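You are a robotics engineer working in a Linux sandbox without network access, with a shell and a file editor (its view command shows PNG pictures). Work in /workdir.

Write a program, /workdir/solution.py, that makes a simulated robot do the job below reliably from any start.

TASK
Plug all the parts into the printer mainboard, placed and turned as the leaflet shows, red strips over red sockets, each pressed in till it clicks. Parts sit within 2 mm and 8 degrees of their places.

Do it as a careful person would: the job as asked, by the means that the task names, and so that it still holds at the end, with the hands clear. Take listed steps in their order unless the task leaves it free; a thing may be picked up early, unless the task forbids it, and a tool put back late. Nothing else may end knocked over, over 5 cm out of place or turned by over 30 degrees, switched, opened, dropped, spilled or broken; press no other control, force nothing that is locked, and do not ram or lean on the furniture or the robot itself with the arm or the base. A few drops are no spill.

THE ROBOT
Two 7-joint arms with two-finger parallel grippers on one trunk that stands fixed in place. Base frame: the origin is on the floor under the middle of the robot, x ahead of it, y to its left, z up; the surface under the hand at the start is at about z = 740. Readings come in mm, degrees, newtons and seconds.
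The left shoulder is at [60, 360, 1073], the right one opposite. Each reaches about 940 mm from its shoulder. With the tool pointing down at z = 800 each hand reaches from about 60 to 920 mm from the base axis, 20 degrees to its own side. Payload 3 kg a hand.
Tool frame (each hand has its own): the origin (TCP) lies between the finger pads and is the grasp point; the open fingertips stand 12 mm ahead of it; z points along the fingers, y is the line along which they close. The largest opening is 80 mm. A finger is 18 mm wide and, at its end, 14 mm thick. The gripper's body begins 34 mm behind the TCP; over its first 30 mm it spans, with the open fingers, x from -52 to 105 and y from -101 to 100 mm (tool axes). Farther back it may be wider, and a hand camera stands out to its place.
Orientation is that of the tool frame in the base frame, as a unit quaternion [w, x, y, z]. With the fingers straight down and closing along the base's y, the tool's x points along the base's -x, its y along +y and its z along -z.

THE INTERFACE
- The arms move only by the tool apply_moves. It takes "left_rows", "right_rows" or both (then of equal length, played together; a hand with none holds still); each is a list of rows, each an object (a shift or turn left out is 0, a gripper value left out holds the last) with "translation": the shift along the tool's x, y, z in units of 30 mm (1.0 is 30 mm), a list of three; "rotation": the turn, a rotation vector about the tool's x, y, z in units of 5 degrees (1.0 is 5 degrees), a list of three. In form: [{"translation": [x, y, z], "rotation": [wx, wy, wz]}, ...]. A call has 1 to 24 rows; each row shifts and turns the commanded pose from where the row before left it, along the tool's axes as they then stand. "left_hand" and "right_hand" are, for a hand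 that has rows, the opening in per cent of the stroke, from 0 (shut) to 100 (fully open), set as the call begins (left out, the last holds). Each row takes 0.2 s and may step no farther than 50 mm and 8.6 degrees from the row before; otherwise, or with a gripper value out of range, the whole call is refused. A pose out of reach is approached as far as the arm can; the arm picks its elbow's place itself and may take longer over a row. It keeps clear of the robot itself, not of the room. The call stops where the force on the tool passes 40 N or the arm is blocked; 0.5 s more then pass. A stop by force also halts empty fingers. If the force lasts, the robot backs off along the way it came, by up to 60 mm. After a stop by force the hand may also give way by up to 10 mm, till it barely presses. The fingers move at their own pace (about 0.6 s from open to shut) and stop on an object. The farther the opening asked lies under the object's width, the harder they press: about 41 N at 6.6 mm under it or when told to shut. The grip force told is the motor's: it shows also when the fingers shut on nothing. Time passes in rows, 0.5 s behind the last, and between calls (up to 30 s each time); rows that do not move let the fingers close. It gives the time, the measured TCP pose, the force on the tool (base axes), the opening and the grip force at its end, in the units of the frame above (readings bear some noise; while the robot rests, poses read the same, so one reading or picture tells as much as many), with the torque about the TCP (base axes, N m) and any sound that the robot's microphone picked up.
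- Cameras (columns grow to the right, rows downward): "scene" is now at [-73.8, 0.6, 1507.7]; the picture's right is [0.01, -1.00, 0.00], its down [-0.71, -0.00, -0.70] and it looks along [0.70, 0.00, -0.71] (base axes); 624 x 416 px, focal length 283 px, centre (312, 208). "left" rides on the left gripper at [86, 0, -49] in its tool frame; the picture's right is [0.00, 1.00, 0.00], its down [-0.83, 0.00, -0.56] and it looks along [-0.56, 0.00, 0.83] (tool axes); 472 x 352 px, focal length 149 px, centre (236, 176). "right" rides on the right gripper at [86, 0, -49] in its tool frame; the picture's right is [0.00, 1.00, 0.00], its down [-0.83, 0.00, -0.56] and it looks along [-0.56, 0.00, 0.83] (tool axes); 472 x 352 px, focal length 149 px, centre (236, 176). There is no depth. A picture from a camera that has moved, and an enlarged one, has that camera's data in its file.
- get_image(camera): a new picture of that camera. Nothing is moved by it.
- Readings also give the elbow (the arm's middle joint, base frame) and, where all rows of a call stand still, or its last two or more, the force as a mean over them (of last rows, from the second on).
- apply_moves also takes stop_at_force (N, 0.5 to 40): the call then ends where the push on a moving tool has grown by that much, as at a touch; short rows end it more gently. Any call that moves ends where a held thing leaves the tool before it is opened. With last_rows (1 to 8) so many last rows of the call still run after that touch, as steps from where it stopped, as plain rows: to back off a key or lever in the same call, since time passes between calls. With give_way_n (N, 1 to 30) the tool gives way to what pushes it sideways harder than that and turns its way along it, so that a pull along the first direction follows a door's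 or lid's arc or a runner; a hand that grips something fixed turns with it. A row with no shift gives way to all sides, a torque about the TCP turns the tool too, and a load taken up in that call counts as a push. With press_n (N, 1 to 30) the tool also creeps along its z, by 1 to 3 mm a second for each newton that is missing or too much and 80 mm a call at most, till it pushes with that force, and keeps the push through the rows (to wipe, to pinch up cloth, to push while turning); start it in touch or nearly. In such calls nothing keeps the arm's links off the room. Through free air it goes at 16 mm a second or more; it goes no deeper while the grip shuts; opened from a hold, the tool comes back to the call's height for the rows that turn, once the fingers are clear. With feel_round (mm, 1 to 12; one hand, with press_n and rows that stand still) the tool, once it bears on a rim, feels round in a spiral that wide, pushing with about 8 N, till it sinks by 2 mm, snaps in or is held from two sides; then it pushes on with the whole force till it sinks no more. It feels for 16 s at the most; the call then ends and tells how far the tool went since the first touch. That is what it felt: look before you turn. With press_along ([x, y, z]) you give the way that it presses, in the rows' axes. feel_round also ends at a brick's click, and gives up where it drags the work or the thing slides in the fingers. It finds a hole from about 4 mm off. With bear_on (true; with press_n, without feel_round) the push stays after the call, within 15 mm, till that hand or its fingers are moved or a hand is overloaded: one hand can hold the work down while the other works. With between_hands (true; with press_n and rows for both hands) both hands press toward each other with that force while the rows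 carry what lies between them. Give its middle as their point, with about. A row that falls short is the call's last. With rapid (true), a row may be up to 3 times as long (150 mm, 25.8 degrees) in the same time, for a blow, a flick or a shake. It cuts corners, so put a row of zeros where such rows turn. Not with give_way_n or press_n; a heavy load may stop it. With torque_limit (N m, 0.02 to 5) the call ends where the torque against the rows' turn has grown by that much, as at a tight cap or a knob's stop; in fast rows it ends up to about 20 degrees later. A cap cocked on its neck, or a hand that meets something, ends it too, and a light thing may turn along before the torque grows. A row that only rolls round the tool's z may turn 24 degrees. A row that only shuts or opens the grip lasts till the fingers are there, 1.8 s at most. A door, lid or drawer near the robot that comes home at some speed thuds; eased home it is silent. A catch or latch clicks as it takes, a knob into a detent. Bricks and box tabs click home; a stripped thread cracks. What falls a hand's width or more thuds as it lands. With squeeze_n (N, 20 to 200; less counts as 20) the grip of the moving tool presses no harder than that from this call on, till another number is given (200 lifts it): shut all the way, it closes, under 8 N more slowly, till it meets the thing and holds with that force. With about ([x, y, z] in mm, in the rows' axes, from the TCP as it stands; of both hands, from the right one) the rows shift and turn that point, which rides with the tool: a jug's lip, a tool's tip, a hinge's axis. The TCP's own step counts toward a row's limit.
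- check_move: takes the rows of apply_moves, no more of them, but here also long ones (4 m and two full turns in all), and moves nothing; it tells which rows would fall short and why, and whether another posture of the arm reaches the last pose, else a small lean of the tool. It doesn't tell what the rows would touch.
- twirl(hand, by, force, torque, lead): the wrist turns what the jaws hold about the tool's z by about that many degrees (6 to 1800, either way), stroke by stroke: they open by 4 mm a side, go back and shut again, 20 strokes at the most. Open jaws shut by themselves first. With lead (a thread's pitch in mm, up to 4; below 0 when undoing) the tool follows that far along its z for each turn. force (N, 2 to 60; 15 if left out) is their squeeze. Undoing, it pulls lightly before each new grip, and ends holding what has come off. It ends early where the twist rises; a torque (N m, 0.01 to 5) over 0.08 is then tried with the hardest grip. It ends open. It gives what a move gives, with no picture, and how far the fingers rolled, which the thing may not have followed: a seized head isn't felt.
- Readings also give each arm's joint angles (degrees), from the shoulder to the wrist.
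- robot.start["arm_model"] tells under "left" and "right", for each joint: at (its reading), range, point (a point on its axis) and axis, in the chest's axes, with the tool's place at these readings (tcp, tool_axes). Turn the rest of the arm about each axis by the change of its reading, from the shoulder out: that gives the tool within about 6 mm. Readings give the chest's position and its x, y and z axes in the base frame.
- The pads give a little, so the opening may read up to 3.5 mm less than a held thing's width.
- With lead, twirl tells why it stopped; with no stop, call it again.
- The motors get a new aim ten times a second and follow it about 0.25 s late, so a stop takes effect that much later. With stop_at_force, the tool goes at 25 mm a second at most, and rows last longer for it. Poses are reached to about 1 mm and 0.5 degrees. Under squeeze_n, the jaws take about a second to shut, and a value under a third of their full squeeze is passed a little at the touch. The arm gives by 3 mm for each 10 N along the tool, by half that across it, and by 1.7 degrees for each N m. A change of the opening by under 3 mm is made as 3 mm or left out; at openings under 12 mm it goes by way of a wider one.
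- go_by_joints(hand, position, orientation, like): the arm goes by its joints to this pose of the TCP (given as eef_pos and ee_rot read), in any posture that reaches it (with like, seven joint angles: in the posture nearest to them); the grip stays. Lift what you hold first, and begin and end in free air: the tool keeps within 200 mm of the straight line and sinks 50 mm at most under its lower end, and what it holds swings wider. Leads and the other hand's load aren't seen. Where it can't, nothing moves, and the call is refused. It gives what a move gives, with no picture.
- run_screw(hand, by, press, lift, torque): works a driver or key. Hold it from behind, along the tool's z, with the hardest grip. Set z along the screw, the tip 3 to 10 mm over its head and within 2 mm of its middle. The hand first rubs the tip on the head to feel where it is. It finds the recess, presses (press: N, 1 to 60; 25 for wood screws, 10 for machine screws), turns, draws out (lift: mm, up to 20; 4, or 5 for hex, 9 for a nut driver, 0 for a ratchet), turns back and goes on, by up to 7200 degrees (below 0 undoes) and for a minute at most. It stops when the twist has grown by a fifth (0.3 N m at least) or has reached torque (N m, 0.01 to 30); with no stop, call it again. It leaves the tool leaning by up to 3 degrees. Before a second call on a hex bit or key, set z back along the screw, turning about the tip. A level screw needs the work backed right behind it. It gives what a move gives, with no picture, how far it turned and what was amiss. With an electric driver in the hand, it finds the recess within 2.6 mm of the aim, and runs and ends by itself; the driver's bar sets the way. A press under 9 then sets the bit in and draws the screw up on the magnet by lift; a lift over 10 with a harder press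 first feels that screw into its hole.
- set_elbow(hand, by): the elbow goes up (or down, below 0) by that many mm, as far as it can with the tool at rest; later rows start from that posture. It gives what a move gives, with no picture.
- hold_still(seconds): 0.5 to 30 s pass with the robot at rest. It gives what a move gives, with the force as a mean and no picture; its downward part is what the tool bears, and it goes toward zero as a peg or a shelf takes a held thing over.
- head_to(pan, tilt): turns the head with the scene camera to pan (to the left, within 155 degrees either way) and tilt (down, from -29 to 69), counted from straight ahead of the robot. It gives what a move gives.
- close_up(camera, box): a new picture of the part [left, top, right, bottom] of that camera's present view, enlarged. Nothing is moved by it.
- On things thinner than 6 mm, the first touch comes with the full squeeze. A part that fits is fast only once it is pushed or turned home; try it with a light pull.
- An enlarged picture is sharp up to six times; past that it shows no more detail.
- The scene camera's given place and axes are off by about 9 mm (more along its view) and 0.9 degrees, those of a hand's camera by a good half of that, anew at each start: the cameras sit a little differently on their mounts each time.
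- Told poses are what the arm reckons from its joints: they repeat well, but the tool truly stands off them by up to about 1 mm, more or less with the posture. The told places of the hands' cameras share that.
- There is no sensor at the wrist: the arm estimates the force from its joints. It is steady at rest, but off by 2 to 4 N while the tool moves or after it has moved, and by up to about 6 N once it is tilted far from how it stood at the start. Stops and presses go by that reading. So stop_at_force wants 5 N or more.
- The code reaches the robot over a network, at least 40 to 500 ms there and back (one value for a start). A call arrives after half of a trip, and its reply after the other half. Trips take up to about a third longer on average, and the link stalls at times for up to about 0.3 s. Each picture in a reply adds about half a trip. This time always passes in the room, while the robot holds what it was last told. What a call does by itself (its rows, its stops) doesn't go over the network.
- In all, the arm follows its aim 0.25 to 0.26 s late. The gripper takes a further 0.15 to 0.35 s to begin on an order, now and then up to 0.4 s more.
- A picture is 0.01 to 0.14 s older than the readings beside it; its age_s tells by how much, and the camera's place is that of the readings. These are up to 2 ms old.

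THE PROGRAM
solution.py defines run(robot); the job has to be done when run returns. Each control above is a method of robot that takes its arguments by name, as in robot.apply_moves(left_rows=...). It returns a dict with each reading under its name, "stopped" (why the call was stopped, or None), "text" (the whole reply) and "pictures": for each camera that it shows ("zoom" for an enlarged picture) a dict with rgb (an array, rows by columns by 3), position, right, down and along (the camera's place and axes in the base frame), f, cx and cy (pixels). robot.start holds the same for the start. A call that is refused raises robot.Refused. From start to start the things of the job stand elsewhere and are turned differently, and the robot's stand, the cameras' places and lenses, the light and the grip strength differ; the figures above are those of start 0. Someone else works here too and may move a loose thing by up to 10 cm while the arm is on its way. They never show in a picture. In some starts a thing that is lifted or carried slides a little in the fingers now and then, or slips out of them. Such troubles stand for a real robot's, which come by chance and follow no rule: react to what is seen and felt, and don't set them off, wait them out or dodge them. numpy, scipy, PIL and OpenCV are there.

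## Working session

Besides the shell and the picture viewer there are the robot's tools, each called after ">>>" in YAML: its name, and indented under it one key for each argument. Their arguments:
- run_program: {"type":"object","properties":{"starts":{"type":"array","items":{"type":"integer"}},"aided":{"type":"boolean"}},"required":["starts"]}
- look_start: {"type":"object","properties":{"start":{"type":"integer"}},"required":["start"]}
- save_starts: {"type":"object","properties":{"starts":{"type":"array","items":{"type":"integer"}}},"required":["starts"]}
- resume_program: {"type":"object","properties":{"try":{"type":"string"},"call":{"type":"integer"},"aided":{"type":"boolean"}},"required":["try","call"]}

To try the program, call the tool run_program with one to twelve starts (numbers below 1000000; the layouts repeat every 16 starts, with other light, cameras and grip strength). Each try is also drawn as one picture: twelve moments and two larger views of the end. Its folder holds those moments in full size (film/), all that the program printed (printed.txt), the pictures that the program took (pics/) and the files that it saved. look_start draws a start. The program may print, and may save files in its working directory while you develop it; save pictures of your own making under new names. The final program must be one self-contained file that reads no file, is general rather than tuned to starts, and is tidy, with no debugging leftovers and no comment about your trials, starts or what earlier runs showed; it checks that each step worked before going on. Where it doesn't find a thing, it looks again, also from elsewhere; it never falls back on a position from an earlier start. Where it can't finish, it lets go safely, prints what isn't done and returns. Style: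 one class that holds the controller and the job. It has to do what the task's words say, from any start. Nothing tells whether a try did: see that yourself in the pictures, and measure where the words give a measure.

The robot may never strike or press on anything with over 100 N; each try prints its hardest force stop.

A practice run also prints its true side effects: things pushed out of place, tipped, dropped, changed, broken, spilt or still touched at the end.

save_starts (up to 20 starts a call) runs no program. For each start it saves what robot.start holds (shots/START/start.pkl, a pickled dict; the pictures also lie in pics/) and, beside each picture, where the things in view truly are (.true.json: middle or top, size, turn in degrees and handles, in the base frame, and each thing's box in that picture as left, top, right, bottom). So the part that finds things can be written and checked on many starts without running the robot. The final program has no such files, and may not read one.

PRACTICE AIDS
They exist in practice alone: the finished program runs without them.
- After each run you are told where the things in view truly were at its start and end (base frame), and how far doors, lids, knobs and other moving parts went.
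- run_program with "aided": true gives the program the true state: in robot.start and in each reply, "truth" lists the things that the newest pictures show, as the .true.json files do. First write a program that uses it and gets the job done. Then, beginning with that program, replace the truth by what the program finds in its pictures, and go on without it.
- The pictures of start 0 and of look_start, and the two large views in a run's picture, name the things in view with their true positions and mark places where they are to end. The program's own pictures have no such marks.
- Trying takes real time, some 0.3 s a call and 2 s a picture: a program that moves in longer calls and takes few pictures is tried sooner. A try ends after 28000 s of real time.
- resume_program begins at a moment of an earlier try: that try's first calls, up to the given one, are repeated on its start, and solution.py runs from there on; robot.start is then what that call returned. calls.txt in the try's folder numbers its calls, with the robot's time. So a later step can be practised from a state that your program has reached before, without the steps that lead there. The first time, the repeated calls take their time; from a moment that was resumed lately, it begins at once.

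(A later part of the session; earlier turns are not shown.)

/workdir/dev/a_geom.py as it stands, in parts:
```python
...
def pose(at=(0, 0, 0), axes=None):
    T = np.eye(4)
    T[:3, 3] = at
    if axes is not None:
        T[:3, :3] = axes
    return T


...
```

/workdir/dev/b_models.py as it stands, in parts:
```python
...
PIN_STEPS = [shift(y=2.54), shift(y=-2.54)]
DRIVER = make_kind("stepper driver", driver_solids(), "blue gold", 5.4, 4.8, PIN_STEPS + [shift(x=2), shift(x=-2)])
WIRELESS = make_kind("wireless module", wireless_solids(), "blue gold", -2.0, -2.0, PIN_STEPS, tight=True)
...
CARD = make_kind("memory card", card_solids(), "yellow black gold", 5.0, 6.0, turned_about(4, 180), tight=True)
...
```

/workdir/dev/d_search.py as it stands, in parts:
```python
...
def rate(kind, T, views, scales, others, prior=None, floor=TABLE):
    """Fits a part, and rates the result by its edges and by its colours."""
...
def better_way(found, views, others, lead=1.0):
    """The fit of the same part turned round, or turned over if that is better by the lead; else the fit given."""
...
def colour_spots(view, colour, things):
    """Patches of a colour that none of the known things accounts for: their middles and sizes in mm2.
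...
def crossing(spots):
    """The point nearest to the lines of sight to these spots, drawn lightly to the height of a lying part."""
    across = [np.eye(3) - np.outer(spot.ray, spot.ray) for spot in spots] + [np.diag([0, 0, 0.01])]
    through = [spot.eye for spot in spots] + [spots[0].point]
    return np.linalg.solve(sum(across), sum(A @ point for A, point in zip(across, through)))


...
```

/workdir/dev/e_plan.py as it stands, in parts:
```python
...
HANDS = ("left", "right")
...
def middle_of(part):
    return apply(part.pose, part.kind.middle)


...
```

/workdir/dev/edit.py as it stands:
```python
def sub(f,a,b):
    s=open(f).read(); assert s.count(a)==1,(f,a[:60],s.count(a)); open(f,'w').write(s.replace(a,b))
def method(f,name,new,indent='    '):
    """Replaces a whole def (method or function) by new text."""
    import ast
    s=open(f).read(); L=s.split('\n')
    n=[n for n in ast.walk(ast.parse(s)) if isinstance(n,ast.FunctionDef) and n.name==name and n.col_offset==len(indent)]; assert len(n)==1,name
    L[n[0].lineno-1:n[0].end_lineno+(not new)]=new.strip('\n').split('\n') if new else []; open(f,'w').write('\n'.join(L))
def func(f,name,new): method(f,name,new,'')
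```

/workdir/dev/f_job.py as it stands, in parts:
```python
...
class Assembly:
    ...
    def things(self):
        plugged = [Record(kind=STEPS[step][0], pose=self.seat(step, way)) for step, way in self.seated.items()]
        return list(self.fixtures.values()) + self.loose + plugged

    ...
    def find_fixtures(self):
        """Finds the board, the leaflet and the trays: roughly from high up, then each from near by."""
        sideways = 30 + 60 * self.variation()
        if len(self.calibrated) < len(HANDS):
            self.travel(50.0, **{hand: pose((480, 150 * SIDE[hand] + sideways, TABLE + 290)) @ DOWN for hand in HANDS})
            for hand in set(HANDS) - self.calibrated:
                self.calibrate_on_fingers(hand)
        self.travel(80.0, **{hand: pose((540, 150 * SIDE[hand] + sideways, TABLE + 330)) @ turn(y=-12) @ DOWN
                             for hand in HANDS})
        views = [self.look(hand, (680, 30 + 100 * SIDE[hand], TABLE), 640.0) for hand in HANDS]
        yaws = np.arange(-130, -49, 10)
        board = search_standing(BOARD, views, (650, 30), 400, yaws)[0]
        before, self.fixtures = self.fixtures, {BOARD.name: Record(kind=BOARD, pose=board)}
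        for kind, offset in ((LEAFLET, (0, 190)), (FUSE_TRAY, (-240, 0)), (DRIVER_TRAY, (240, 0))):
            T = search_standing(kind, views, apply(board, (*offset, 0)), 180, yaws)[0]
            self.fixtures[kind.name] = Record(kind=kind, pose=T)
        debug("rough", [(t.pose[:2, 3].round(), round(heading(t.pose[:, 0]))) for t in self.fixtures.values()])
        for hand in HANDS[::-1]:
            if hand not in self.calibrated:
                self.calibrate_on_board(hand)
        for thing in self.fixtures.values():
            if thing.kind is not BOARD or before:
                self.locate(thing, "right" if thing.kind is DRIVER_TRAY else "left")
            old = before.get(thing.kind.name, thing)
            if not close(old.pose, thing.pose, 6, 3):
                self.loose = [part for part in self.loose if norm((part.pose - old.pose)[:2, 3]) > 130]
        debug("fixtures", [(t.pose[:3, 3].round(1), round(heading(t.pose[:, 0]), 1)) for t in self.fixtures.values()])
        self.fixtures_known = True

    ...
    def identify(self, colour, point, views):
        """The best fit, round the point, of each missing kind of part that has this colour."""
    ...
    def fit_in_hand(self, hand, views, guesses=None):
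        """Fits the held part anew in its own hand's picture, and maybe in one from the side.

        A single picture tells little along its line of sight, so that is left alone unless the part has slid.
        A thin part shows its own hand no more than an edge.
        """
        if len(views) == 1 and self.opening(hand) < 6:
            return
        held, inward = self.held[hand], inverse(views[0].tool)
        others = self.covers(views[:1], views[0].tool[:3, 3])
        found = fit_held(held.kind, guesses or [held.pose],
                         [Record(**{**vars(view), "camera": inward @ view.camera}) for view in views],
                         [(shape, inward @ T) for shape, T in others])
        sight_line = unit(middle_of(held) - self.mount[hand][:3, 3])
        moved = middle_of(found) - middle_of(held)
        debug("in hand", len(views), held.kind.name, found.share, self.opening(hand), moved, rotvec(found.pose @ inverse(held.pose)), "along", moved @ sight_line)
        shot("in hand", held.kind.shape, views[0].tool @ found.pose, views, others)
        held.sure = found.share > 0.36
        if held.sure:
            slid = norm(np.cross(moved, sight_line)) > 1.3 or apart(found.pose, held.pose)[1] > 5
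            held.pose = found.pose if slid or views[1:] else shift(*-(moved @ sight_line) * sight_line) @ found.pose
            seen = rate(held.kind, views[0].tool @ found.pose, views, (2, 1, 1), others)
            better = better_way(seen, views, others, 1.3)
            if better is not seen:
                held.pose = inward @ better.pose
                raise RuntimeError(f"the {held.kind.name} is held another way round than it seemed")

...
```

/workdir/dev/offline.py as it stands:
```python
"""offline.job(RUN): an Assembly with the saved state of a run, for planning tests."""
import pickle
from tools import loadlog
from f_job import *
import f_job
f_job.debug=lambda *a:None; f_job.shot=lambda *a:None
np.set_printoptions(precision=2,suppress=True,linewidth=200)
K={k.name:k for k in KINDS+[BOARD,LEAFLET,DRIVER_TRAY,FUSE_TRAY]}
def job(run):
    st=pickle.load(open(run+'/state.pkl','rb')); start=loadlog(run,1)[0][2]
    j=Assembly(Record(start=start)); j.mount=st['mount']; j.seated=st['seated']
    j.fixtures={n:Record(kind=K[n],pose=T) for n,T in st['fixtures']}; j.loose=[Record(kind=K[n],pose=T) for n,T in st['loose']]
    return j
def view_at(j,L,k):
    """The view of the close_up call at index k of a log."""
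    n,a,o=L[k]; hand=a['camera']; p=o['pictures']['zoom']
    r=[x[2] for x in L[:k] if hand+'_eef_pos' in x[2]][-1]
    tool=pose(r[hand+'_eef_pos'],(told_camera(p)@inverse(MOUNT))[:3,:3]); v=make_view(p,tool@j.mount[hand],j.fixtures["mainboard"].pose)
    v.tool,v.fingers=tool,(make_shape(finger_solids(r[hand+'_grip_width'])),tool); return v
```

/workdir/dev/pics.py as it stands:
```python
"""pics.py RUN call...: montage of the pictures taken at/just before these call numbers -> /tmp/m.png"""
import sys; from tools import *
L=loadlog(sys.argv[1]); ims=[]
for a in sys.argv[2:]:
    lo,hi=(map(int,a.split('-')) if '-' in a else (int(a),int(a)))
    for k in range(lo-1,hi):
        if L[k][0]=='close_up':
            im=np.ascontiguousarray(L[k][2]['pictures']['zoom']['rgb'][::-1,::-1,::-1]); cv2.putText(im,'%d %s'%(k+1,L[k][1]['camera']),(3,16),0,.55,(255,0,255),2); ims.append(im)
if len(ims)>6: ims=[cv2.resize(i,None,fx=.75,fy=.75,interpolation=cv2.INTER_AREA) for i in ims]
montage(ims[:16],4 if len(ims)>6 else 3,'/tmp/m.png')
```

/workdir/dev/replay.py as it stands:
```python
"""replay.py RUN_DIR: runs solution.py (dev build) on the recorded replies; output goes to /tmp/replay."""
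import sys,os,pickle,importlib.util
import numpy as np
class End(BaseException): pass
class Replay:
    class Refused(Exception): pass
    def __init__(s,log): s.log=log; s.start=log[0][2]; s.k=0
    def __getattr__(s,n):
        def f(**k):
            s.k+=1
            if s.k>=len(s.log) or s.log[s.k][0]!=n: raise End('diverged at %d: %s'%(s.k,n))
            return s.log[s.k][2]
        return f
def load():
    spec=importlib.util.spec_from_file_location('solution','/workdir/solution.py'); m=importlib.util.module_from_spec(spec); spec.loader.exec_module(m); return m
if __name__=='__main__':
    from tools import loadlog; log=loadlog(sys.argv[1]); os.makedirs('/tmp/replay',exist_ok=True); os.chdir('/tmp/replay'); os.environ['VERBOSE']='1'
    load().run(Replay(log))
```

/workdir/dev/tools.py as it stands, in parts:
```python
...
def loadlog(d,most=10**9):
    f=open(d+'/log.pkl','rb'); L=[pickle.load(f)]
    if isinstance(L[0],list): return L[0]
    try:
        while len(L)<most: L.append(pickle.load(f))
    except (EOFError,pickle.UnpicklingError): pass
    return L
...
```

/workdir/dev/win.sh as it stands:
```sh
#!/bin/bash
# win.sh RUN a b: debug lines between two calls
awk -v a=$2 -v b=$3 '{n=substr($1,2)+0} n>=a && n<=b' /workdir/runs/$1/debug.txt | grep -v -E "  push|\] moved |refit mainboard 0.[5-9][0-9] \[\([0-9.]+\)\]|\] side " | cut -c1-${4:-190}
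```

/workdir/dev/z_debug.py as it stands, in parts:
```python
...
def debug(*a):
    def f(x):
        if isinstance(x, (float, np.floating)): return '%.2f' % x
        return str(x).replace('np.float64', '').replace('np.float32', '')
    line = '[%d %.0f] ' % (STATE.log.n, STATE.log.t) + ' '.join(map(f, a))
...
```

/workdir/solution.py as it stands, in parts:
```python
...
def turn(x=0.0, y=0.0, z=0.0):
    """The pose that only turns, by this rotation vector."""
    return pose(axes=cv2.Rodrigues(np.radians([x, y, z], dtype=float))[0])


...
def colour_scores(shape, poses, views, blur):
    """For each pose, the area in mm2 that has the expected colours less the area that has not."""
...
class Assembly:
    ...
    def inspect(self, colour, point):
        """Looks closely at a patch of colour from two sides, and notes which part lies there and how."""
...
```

```bash
cd /workdir/dev && cat > way2.py <<'EOF'
"""way2.py RUN: replays a run, logging own and turned colour scores at each wrong_way_round call."""
import sys,os,pickle,importlib.util,inspect,collections
from replay import *
from tools import loadlog
run=os.path.abspath(sys.argv[1]); log=loadlog(run); d='/tmp/replay_'+os.path.basename(run); os.makedirs(d,exist_ok=True); os.chdir(d)
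spec=importlib.util.spec_from_file_location('solution',run+'/solution.py'); m=importlib.util.module_from_spec(spec); spec.loader.exec_module(m); out=collections.defaultdict(list)
old=m.wrong_way_round; cases=[]
def new(kind,T,views):
    if len(kind.ways)==1:
        names=[f.function for f in inspect.stack()[1:5]]
        where='sits' if 'sits' in names else 'hand%d'%len(views) if 'fit_in_hand' in names else 'rec'
        own,turned=m.colour_scores(kind.shape,np.array([T,T@m.turn(z=180)]),views,0.3)
        out[kind.name[:6],where].append('%d/%d'%(own,turned))
    return old(kind,T,views)
m.wrong_way_round=new; m.shot=lambda *a:None
try: m.run(Replay(log))
except End as e: print(e)
for k in sorted(out):
    if k[0]=='memory' or k[1]=='sits': print(os.path.basename(run),k,' '.join(out[k]))
EOF
nproc; ls ../runs/025_start108 | head -20; time (for r in ../runs/025_start*; do OMP_NUM_THREADS=1 python3 way2.py $r > /tmp/w2_$(basename $r).txt 2>&1 & done; wait); cat /tmp/w2_*.txt | cut -c1-220 | head -80
```

```text
2
calls.txt
debug.txt
film
film.png
log.pkl
pics
printed.txt
shots
solution.py
state.pkl
All parts are plugged in.
025_start103 ('memory', 'hand2') 63/65 59/56
025_start103 ('memory', 'rec') 3/-298 176/-59
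025_start103 ('memory', 'sits') 57/40 89/24
025_start103 ('steppe', 'sits') 259/174 250/167 234/132 232/126 226/121 167/82 215/124 155/72 158/116 183/76
025_start103 ('wirele', 'sits') 450/111 567/192
l] * 2 for hand, goal in goals.items()})
    ~~~~~~~~~^^^^^^^^^^^^^^^^^^^^^^^^^^^^^^^^^^^^^^^^^^^^^^^^^^^^
  File "/workdir/runs/025_start108/solution.py", line 1194, in play
    self.now = self.robot.apply_moves(**arguments, **options)
               ~~~~~~~~~~~~~~~~~~~~~~^^^^^^^^^^^^^^^^^^^^^^^^
  File "/workdir/runs/025_start108/solution.py", line 2058, in f
    o = getattr(s._r, n)(**k); s.add(n, k, o); s.t = o.get('time', s.t); return o
  File "/workdir/dev/replay.py", line 11, in f
    if s.k>=len(s.log) or s.log[s.k][0]!=n: raise End('diverged at %d: %s'%(s.k,n))
                                            ^^^^^^^^^^^^^^^^^^^^^^^^^^^^^^^^^^^^^^^
replay.End: diverged at 9: apply_moves

All parts are plugged in.
025_start109 ('memory', 'hand2') 1/28 3/22
025_start109 ('memory', 'rec') -21/-171 172/-63
025_start109 ('memory', 'sits') 136/33 86/22
025_start109 ('steppe', 'sits') 263/171 253/164 213/106 224/123 211/108 167/81 194/104 183/99 177/136 185/80
025_start109 ('wirele', 'sits') 529/161 573/193
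All parts are plugged in.
025_start110 ('memory', 'hand2') 73/54 70/50
025_start110 ('memory', 'rec') -13/-174 146/-92
025_start110 ('memory', 'sits') 110/20 80/14
025_start110 ('steppe', 'sits') 250/157 245/158 220/115 241/132 240/153 155/73 174/101 194/140 177/135 168/76
025_start110 ('wirele', 'sits') 449/109 525/189
All parts are plugged in.
025_start111 ('memory', 'hand2') 55/42 50/40
025_start111 ('memory', 'rec') 150/-32
025_start111 ('memory', 'sits') 130/32 80/17
025_start111 ('steppe', 'sits') 251/164 246/158 192/87 243/154 188/88 165/83 194/115 235/167 181/138 180/76
025_start111 ('wirele', 'sits') 450/73 586/192
l] * 2 for hand, goal in goals.items()})
    ~~~~~~~~~^^^^^^^^^^^^^^^^^^^^^^^^^^^^^^^^^^^^^^^^^^^^^^^^^^^^
  File "/workdir/runs/025_start112/solution.py", line 1194, in play
    self.now = self.robot.apply_moves(**arguments, **options)
               ~~~~~~~~~~~~~~~~~~~~~~^^^^^^^^^^^^^^^^^^^^^^^^
  File "/workdir/runs/025_start112/solution.py", line 2058, in f
    o = getattr(s._r, n)(**k); s.add(n, k, o); s.t = o.get('time', s.t); return o
  File "/workdir/dev/replay.py", line 11, in f
    if s.k>=len(s.log) or s.log[s.k][0]!=n: raise End('diverged at %d: %s'%(s.k,n))
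                                            ^^^^^^^^^^^^^^^^^^^^^^^^^^^^^^^^^^^^^^^
replay.End: diverged at 9: apply_moves

l] * 2 for hand, goal in goals.items()})
    ~~~~~~~~~^^^^^^^^^^^^^^^^^^^^^^^^^^^^^^^^^^^^^^^^^^^^^^^^^^^^
  File "/workdir/runs/025_start113/solution.py", line 1194, in play
    self.now = self.robot.apply_moves(**arguments, **options)
               ~~~~~~~~~~~~~~~~~~~~~~^^^^^^^^^^^^^^^^^^^^^^^^
  File "/workdir/runs/025_start113/solution.py", line 2058, in f
    o = getattr(s._r, n)(**k); s.add(n, k, o); s.t = o.get('time', s.t); return o
  File "/workdir/dev/replay.py", line 11, in f
    if s.k>=len(s.log) or s.log[s.k][0]!=n: raise End('diverged at %d: %s'%(s.k,n))
                                            ^^^^^^^^^^^^^^^^^^^^^^^^^^^^^^^^^^^^^^^
replay.End: diverged at 9: apply_moves

l] * 2 for hand, goal in goals.items()})
    ~~~~~~~~~^^^^^^^^^^^^^^^^^^^^^^^^^^^^^^^^^^^^^^^^^^^^^^^^^^^^
  File "/workdir/runs/025_start114/solution.py", line 1194, in play
    self.now = self.robot.apply_moves(**arguments, **options)
               ~~~~~~~~~~~~~~~~~~~~~~^^^^^^^^^^^^^^^^^^^^^^^^
  File "/workdir/runs/025_start114/solution.py", line 2058, in f
    o = getattr(s._r, n)(**k); s.add(n, k, o); s.t = o.get('time', s.t); return o
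  File "/workdir/dev/replay.py", line 11, in f
    if s.k>=len(s.log) or s.log[s.k][0]!=n: raise End('diverged at %d: %s'%(s.k,n))
                                            ^^^^^^^^^^^^^^^^^^^^^^^^^^^^^^^^^^^^^^^
replay.End: diverged at 9: apply_moves

real	5m32.744s
user	10m48.202s
sys	0m5.784s
```

```bash
cd /workdir && grep -c "another way round" runs/02[3-5]_*/debug.txt | grep -v ":0"; grep -h "SITS memory" runs/025_*/debug.txt | cut -c1-120; cd dev && PYTHONPATH=.:$PYTHONPATH python3 - <<'EOF'
from edit import *
sub('f_job.py','''            seen = rate(held.kind, views[0].tool @ found.pose, views, (2, 1, 1), others)
            better = better_way(seen, views, others, 1.3)
''','''        if held.sure and held.kind is not CARD:
            seen = rate(held.kind, views[0].tool @ found.pose, views, (2, 1, 1), others)
            better = better_way(seen, views, others, 1.3)
''')
sub('f_job.py','''        A thin part shows its own hand no more than an edge.
''','''        A thin part shows its own hand no more than an edge, and the fingers hide too much of the card to tell its faces.
''')
sub('f_job.py','''            for hand in set(HANDS) - self.calibrated:
''','''            for hand in sorted(set(HANDS) - self.calibrated):
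''')
EOF
cd /workdir; bash dev/win.sh 025_start113 540 640 | cut -c1-200 | head -90
```

```text
runs/025_start108/debug.txt:3
[1045 1448] SITS memory card None 0.40 22.64 51.22 19.30 [-0.02 -0.16  0.16] [-0.22 -0.31  0.27]
[1049 1453] SITS memory card -40 0.67 84.66 57.15 75.70 [-0.18  0.11  0.29] [-0.04 -0.38 -0.35]
[1075 1479] SITS memory card None 0.85 107.08 89.15 129.14 [-0.21  0.18  0.4 ] [-0.23  0.12 -0.18]
[1158 1539] SITS memory card None 0.71 67.64 39.11 62.31 [0.18 0.05 0.35] [-0.33 -0.06  0.16]
[1188 1571] SITS memory card None 0.82 107.88 85.35 123.06 [-0.27  0.1   0.51] [-0.68  0.23  0.35]
[1143 1521] SITS memory card None 0.53 51.64 44.81 39.34 [-0.03  0.14  0.12] [-0.08 -0.03 -0.36]
[1147 1526] SITS memory card -40 0.72 91.84 136.35 115.23 [-0.05  0.12  0.16] [-0.27 -0.14 -0.55]
[1173 1550] SITS memory card None 0.84 103.16 86.06 123.42 [0.17 0.26 0.22] [-0.43  0.28 -0.26]
[953 1246] SITS memory card None 0.50 30.06 50.73 27.63 [-0.22  0.51 -0.21] [-0.26 -0.15  1.77]
[957 1252] SITS memory card -40 0.81 104.35 110.89 128.95 [-0.3   0.06 -0.06] [-0.14 -0.14 -0.74]
[983 1278] SITS memory card None 0.82 105.68 80.28 120.00 [-0.03  0.02  0.26] [-0.04  0.13 -0.52]
[942 1448] SITS memory card None 0.56 49.30 46.10 40.48 [0.04 0.3  0.02] [ 0.48  0.1  -1.05]
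[947 1455] SITS memory card -40 0.82 105.13 131.00 139.66 [0.1  0.11 0.22] [-0.17  0.03 -0.43]
[976 1491] SITS memory card None 0.80 101.45 80.71 113.12 [0.2  0.1  0.13] [-0.25  0.22 -0.27]
[983 1648] SITS memory card None 0.76 81.08 37.11 75.33 [ 0.01 -0.03  0.18] [ 0.01 -0.19 -0.11]
[1010 1689] SITS memory card None 0.84 104.92 85.01 123.40 [-0.    0.09  0.29] [-0.02  0.09  0.15]
[1342 1868] SITS memory card None 0.62 78.60 14.89 53.50 [-0.2  -0.04  0.09] [-0.34 -0.2   0.2 ]
[1346 1873] SITS memory card -40 0.75 95.81 88.00 104.95 [-0.26  0.08 -0.07] [-0.27 -0.01  0.32]
[1372 1900] SITS memory card None 0.83 103.96 82.50 120.41 [0.12 0.15 0.11] [-0.14  0.12  0.29]
[1047 1419] SITS memory card None 0.62 70.03 45.94 57.90 [0.22 0.09 0.18] [ 0.11  0.05 -0.83]
[1074 1448] SITS memory card None 0.77 98.61 77.83 105.59 [0.05 0.04 0.32] [-0.18  0.23 -0.35]
[561 799] inspect gold [532.27  34.39 745.82] [('stepper driver', (0.33), 7)]
[565 805] inspect gold [545.15 105.84 720.06] [('stepper driver', (0.14), 9)]
[569 812] inspect gold [545.3  107.65 719.79] [('stepper driver', (0.15), 9)]
[573 820] inspect gold [750.76 170.43 750.  ] []
[578 829] inspect gold [ 802.11 -122.    752.26] [('stepper driver', (0.35), 44)]
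[582 834] inspect gold [1207.25  -84.25  642.63] [('stepper driver', (0.35), 0)]
[586 840] inspect gold [999.34 -96.84 750.  ] [('stepper driver', (0.66), 55)]
[586 840]   -> stepper driver [1003.32  -97.2   752.58] 105.93
[586 840] SETBACK advance Run no stepper driver is found that can be taken
[590 847] rough [(array([600.,  49.]), -90), (array([795.,  57.]), -82), (array([628., 283.]), -76), (array([ 626., -189.]), -87)]
[593 854] refit mainboard 0.63 [(0.63), (0.25), (0.1), (0.63), (0.59), (0.61), (0.6), (0.61)]
[593 854] refit mainboard 0.63 [(0.25), (0.3), (0.63), (0.24), (0.17)]
[595 860] refit leaflet 0.64 [(0.64), (0.13), (0.1), (0.64), (0.64), (0.64), (0.64), (0.64)]
[597 863] refit fuse tray 0.70 [(0.15), (0.14), (0.11), (0.7), (0.37), (0.7), (0.7), (0.36)]
[600 870] refit driver tray 0.36 [(0.36), (0.19), (0.1), (0.36), (0.36), (0.36), (0.36), (0.36)]
[602 873] refit driver tray 0.74 [(0.74), (0.32), (0.24), (0.44), (0.34), (0.44), (0.43), (0.74)]
[602 873] fixtures [(array([599.8,  49.1, 740.5]), (-90.3)), (array([789.9,  62.4, 741.2]), (-84.6)), (array([625.5, 289.9, 740. ]), (-90.3)), (array([ 624.3, -190. ,  740.2]), (-89.9))]
[605 880] refit mainboard 0.63 [(0.63), (0.23), (0.1), (0.62), (0.59), (0.61), (0.6), (0.61)]
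[605 880] refit mainboard 0.63 [(0.24), (0.3), (0.63), (0.24), (0.15)]
[636 927] inspect blue [ 689.74 -301.33  750.  ] [('stepper driver', (0.61), 212)]
[636 927]   -> stepper driver [ 693.78 -309.27  751.25] 180.00
[636 927] PICK stepper driver [ 693.78 -309.27  751.25] right 11.02 28.40 [-1.37  0.   -6.52] [0.34 0.   0.94] [-0.12  0.32 -0.94]
[638 932] again stepper driver 0.73 163.83 [-0.17  0.39  0.07] [0.13 0.   0.11]
```

```bash
cd /workdir; bash dev/win.sh 025_start113 440 562 | cut -c1-200 | head -70; ls runs/025_start113/shots | grep -E "^0?58[0-9]"; python3 dev/pics.py runs/025_start113 583-586 | head -3
```

```text
[454 651] inspect gold [537.21  37.58 735.22] [('stepper driver', (0.33), 3)]
[458 656] inspect gold [543.12 109.34 722.54] [('stepper driver', (0.16), 7)]
[462 664] inspect gold [713.15 154.91 823.24] [('stepper driver', (0.26), 4)]
[462 664] PICK stepper driver [405.06 -53.57 747.22] right 11.50 28.40 [ 3.85  0.   -4.06] [-0.96  0.    0.28] [ 0.02 -0.01 -1.  ]
[465 672] again stepper driver 0.77 187.48 [ 0.19  0.52 -0.05] [ 0.04 -0.15 -0.06]
[470 681] approached [0.04 0.24 0.08]
[471 681] again stepper driver 0.66 170.38 [-0.42  0.15  0.45] [-0.24 -0.14  0.01]
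[473 683] gripped 20.00 20.40 41.80 [-1.3 -0.3 -0.3]
[476 687] in hand 1 stepper driver 0.63 20.00 [-0.37 -0.01 -0.05] [ 0.07 -0.62  0.07] along 0.30
[476 687] PASS stepper driver right 0.00 [-0.39  0.79 -0.47]
[478 693] elbow right 52.79 None
[479 693] in hand 1 stepper driver 0.49 20.00 [ 1.08 -0.02 -0.48] [0.38 1.54 0.16] along -1.17
[481 699] again stepper driver 0.70 208.58 [ 0.79 -0.79 -0.39] [ 0.22  0.   -0.14]
[486 708] approached [-0.32  0.17 -0.56]
[487 708] again stepper driver 0.61 205.18 [ 0.04  0.04 -0.05] [ 0.05  0.02 -0.04]
[489 710] gripped 13.00 14.00 41.90 [ 1.8  0.  -0.3]
[494 717] in hand 1 stepper driver 0.61 13.00 [ 0.39  0.11 -0.25] [0.1  0.74 0.14] along -0.46
[494 717] PLUG stepper driver left 3 0 20
[501 724] in hand 2 stepper driver 0.63 13.00 [ 0.73 -0.08 -0.57] [-0.23 -0.63 -0.15] along -0.93
[505 728] in hand 2 stepper driver 0.63 13.00 [0.04 0.03 0.  ] [-0.03  0.08 -0.12] along -0.03
[522 744] REPLY snap 
[522 744] pushed True 0.27 [-4.9  3.9 24.2]
[523 745] ERROR stepper driver [-0.08  0.45  0.27] (0, 0)
[528 748] SITS stepper driver None 0.67 207.54 228.34 216.81 [ 0.21 -0.1  -0.12] [-0.07 -0.12 -0.3 ]
[528 748] SEATED stepper driver []
[531 755] refit mainboard 0.64 [(0.63), (0.22), (0.14), (0.64), (0.6), (0.6), (0.61), (0.63)]
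[531 755] refit mainboard 0.64 [(0.22), (0.3), (0.64), (0.28), (0.13)]
[561 799] inspect gold [532.27  34.39 745.82] [('stepper driver', (0.33), 7)]
0586_087.jpg
0586_088.jpg
```

View /tmp/m.png

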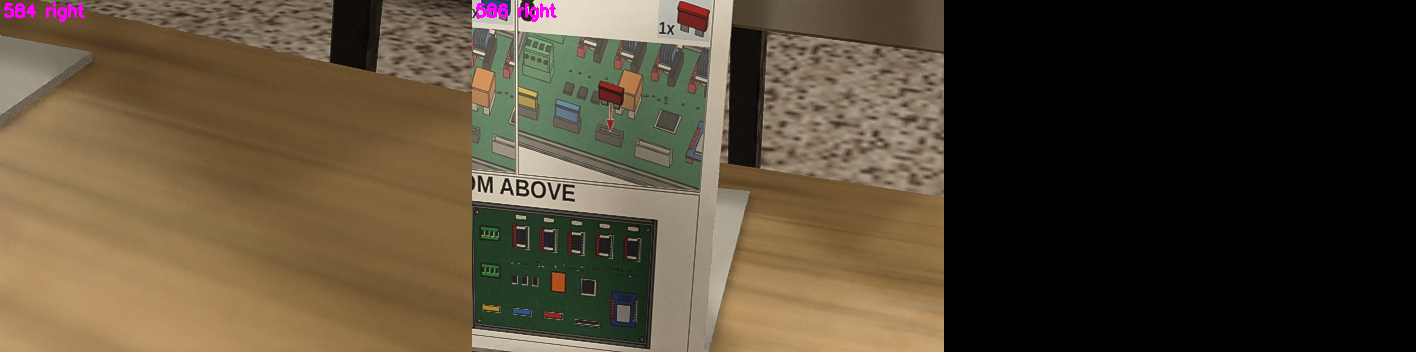

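```bash
cd /workdir; grep -n -E "inspect|->|SETBACK|PICK|SEATED" runs/025_start113/debug.txt | sed 's/np.float64//g' | cut -c1-170 | head -75
```

```text
19:[49 71] inspect blue [627.61 321.18 759.09] [('stepper driver', (0.26), 25), ('wireless module', (0.18), 13), ('blue fuse', (0.63), 94)]
20:[49 71]   -> blue fuse [627.44 321.   756.  ] 0.03
21:[53 80] inspect yellow [584.36 228.05 765.33] [('yellow fuse', (0.32), 41), ('memory card', (0.8), 159)]
22:[53 80]   -> memory card [585.07 228.17 759.98] 0.03
23:[57 87] inspect yellow [486.95 161.26 743.19] [('yellow fuse', (0.61), 150)]
24:[57 87]   -> yellow fuse [487.03 157.84 742.38] 87.38
25:[61 94] inspect blue [720.54 109.33 748.44] [('stepper driver', (0.65), 177), ('wireless module', (0.19), 5)]
26:[61 94]   -> stepper driver [721.45 102.6  747.22] 104.99
27:[65 102] inspect green [733.69 171.91 747.72] [('terminal block', (0.71), 295)]
28:[65 102]   -> terminal block [734.94 171.7  746.56] 90.00
29:[69 106] inspect orange [762.11 358.26 747.79] [('heater relay', (0.64), 220)]
30:[69 106]   -> heater relay [759.   356.97 747.75] 90.00
31:[73 113] inspect green [719.95 438.63 747.93] [('terminal block', (0.68), 280)]
32:[73 113]   -> terminal block [721.26 439.07 746.56] 90.00
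33:[77 119] inspect red [465.57 473.87 743.19] [('red fuse', (0.63), 156)]
34:[77 119]   -> red fuse [465.7  477.28 742.38] 87.38
35:[82 127] inspect blue [ 651.61 -362.85  744.71] [('stepper driver', (0.24), 17), ('wireless module', (0.79), 458)]
36:[82 127]   -> wireless module [ 652.21 -364.9   746.58] 0.00
37:[86 135] inspect blue [ 662.52 -189.92  762.71] [('stepper driver', (0.71), 258)]
38:[86 135]   -> stepper driver [ 662.23 -189.73  757.64] 0.07
39:[90 141] inspect blue [ 586.27 -190.39  762.74] [('stepper driver', (0.68), 228)]
40:[90 141]   -> stepper driver [ 586.23 -189.89  757.72] 0.07
41:[94 148] inspect blue [706.29 -33.42 749.49] [('stepper driver', (0.49), 178)]
42:[94 148]   -> stepper driver [711.86 -37.48 747.22] 104.99
43:[98 155] inspect blue [479.55 -54.26 749.56] [('stepper driver', (0.6), 259)]
44:[98 155]   -> stepper driver [485.48 -57.77 747.22] 104.99
45:[98 155] PICK stepper driver [ 586.23 -189.89  757.72] right 16.00 22.00 [ 0.   0.  17.4] [-0.  0. -1.] [-0.  0. -1.]
83:[150 209] SEATED stepper driver []
84:[150 209] PICK stepper driver [ 662.23 -189.73  757.64] right 15.44 22.00 [ 0.   0.  17.4] [-0.  0. -1.] [-0.  0. -1.]
119:[201 271] SEATED stepper driver []
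120:[201 271] PICK stepper driver [711.86 -37.48 747.22] right 11.50 28.40 [ 3.85  0.   -4.06] [-0.96  0.    0.28] [-0.01  0.01 -1.  ]
166:[272 356] SEATED stepper driver []
167:[272 356] PICK stepper driver [485.48 -57.77 747.22] right 11.50 28.40 [ 3.85  0.   -4.06] [-0.96  0.    0.28] [-0.01  0.01 -1.  ]
175:[289 384] SETBACK advance Run a move was stopped: stopped in row 11 (right hand): the held thing left the tool; the commanded pose is now the measured one
191:[314 434] inspect blue [470.     0.16 750.  ] []
192:[318 438] inspect gold [520.48  -7.11 750.  ] [('stepper driver', (0.2), 6)]
193:[347 476] inspect gold [543.23 107.16 723.42] [('stepper driver', (0.16), 7)]
194:[351 483] inspect gold [539.43  31.5  730.06] [('stepper driver', (0.24), 1)]
195:[356 494] inspect gold [ 810.1  -121.35  738.4 ] [('stepper driver', (0.21), 8)]
196:[360 498] inspect gold [ 971.99 -205.79  746.06] [('stepper driver', (0.16), 8)]
197:[365 509] inspect gold [769.31 363.2  750.  ] []
198:[369 513] inspect gold [750.64 170.58 750.  ] []
199:[373 518] inspect gold [534.15  36.32 740.93] [('stepper driver', (0.36), 7)]
200:[378 528] inspect gold [ 694.08 -297.04  750.  ] [('stepper driver', (0.15), 6)]
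201:[382 534] inspect gold [606.48 -60.74 762.73] [('stepper driver', (0.37), 35)]
202:[386 540] inspect gold [526.46  13.3  759.37] [('stepper driver', (0.18), 11)]
203:[390 547] inspect gold [223.54   1.94 750.  ] [('stepper driver', (0.35), 11)]
204:[390 547] PICK stepper driver [721.45 102.6  747.22] right 2.62 30.50 [15.55 -2.54  5.25] [-0.91  0.41  0.  ] [ 0.41 -0.23 -0.88]
216:[421 608] inspect blue [409.59 -58.71 749.61] [('stepper driver', (0.56), 232)]
217:[421 608]   -> stepper driver [405.06 -53.57 747.22] 104.99
218:[425 614] inspect gold [405.01 -52.99 747.56] []
219:[454 651] inspect gold [537.21  37.58 735.22] [('stepper driver', (0.33), 3)]
220:[458 656] inspect gold [543.12 109.34 722.54] [('stepper driver', (0.16), 7)]
221:[462 664] inspect gold [713.15 154.91 823.24] [('stepper driver', (0.26), 4)]
222:[462 664] PICK stepper driver [405.06 -53.57 747.22] right 11.50 28.40 [ 3.85  0.   -4.06] [-0.96  0.    0.28] [ 0.02 -0.01 -1.  ]
266:[528 748] SEATED stepper driver []
270:[561 799] inspect gold [532.27  34.39 745.82] [('stepper driver', (0.33), 7)]
271:[565 805] inspect gold [545.15 105.84 720.06] [('stepper driver', (0.14), 9)]
272:[569 812] inspect gold [545.3  107.65 719.79] [('stepper driver', (0.15), 9)]
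273:[573 820] inspect gold [750.76 170.43 750.  ] []
274:[578 829] inspect gold [ 802.11 -122.    752.26] [('stepper driver', (0.35), 44)]
275:[582 834] inspect gold [1207.25  -84.25  642.63] [('stepper driver', (0.35), 0)]
276:[586 840] inspect gold [999.34 -96.84 750.  ] [('stepper driver', (0.66), 55)]
277:[586 840]   -> stepper driver [1003.32  -97.2   752.58] 105.93
278:[586 840] SETBACK advance Run no stepper driver is found that can be taken
295:[636 927] inspect blue [ 689.74 -301.33  750.  ] [('stepper driver', (0.61), 212)]
296:[636 927]   -> stepper driver [ 693.78 -309.27  751.25] 180.00
297:[636 927] PICK stepper driver [ 693.78 -309.27  751.25] right 11.02 28.40 [-1.37  0.   -6.52] [0.34 0.   0.94] [-0.12  0.32 -0.94]
342:[702 1012] SEATED stepper driver []
343:[702 1012] PICK wireless module [ 652.21 -364.9   746.58] right 4 34.00 [ 0.  -1.6  8.1] [ 0.    0.21 -0.98] [-0.13  0.16 -0.98]
355:[733 1074] inspect blue [400.61 -51.75 743.85] [('wireless module', (0.76), 446)]
356:[733 1074]   -> wireless module [401.48 -49.7  746.58] 0.00
357:[733 1074] PICK wireless module [401.48 -49.7  746.58] right 12.24 42.00 [ 0.  0. 10.] [-0.  0. -1.] [ 0.  0. -1.]
391:[780 1127] SEATED wireless module []
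392:[780 1127] PICK heater relay [759.   356.97 747.75] left 4 29.70 [-4.75 -0.    5.05] [1. 0. 0.] [ 0.  0. -1.]
```

```bash
cd /workdir; python3 dev/pics.py runs/025_start113 375-378 633-636 318-326 | head -3; grep -E "^ *(31[89]|32[0-9]) " runs/025_start113/calls.txt | cut -c1-150 | head -12
```

```text
318 442.1 s apply_moves
319 442.1 s close_up
320 444.4 s apply_moves
321 444.5 s close_up
322 446.3 s apply_moves
323 446.4 s close_up
324 448.7 s apply_moves
325 448.8 s close_up
326 450.6 s apply_moves
327 450.7 s close_up
328 452.9 s apply_moves
329 453.0 s close_up
```

View /tmp/m.png

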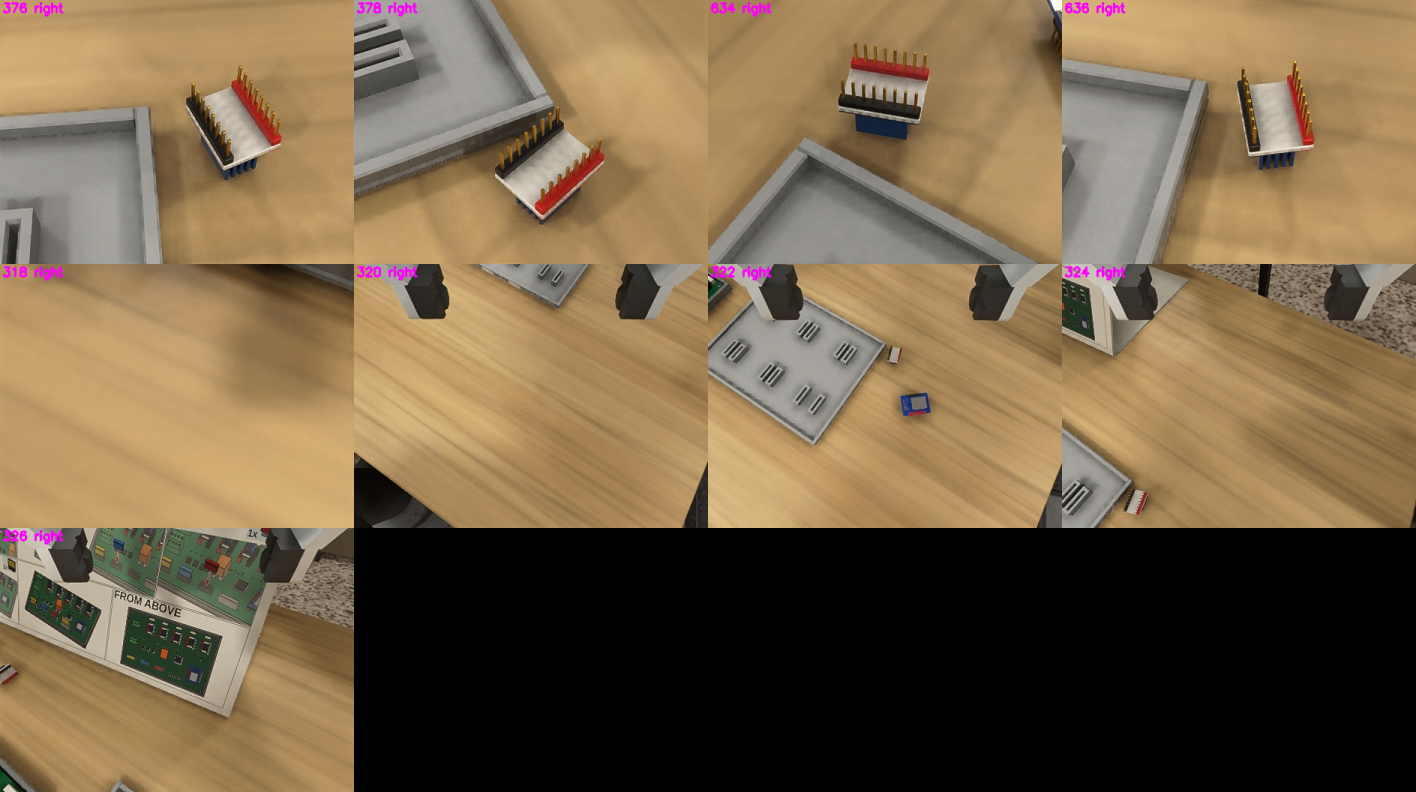

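```bash
cd /workdir/dev && sed -i 's/driver_solids(), "blue gold"/driver_solids(), "blue red gold"/' b_models.py && cat > t_red.py <<'EOF'
from offline import *
run='/workdir/runs/025_start113'; j=job(run); L=loadlog(run); j.seated={0:0,1:0,2:0}; j.loose=[]
for k in (322,324,326):
    v=view_at(j,L,k); print(k,[(s.point.round(),round(s.area)) for s in colour_spots(v,'red',j.things())])
views=[view_at(j,L,k) for k in (376,378)]
spots=[max(colour_spots(v,'red',j.things()),key=lambda s:s.area) for v in views]; p=crossing(spots); print(p)
print([(f.kind.name,round(f.share,2),round(f.merit),middle_of(f),f.pose[2,2]) for f in j.identify('red',p,views)])
EOF
python3 t_red.py
```

```text
  File "/workdir/dev/t_red.py", line 4, in <module>
    v=view_at(j,L,k); print(k,[(s.point.round(),round(s.area)) for s in colour_spots(v,'red',j.things())])
  File "/workdir/dev/offline.py", line 16, in view_at
    n,a,o=L[k]; hand=a['camera']; p=o['pictures']['zoom']
                     ~^^^^^^^^^^
KeyError: 'camera'
```

```bash
cd /workdir/dev && python3 - <<'EOF'
from offline import *
run='/workdir/runs/025_start113'; L=loadlog(run)
print([(k,L[k][0]) for k in range(318,328)]); print([(k,L[k][0]) for k in range(372,380)])
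EOF
cat pics.py
```

```text
[(318, 'apply_moves'), (319, 'close_up'), (320, 'apply_moves'), (321, 'close_up'), (322, 'apply_moves'), (323, 'close_up'), (324, 'apply_moves'), (325, 'close_up'), (326, 'apply_moves'), (327, 'close_up')]
[(372, 'close_up'), (373, 'apply_moves'), (374, 'apply_moves'), (375, 'close_up'), (376, 'apply_moves'), (377, 'close_up'), (378, 'apply_moves'), (379, 'close_up')]
"""pics.py RUN call...: montage of the pictures taken at/just before these call numbers -> /tmp/m.png"""
import sys; from tools import *
L=loadlog(sys.argv[1]); ims=[]
for a in sys.argv[2:]:
    lo,hi=(map(int,a.split('-')) if '-' in a else (int(a),int(a)))
    for k in range(lo-1,hi):
        if L[k][0]=='close_up':
            im=np.ascontiguousarray(L[k][2]['pictures']['zoom']['rgb'][::-1,::-1,::-1]); cv2.putText(im,'%d %s'%(k+1,L[k][1]['camera']),(3,16),0,.55,(255,0,255),2); ims.append(im)
if len(ims)>6: ims=[cv2.resize(i,None,fx=.75,fy=.75,interpolation=cv2.INTER_AREA) for i in ims]
montage(ims[:16],4 if len(ims)>6 else 3,'/tmp/m.png')
```

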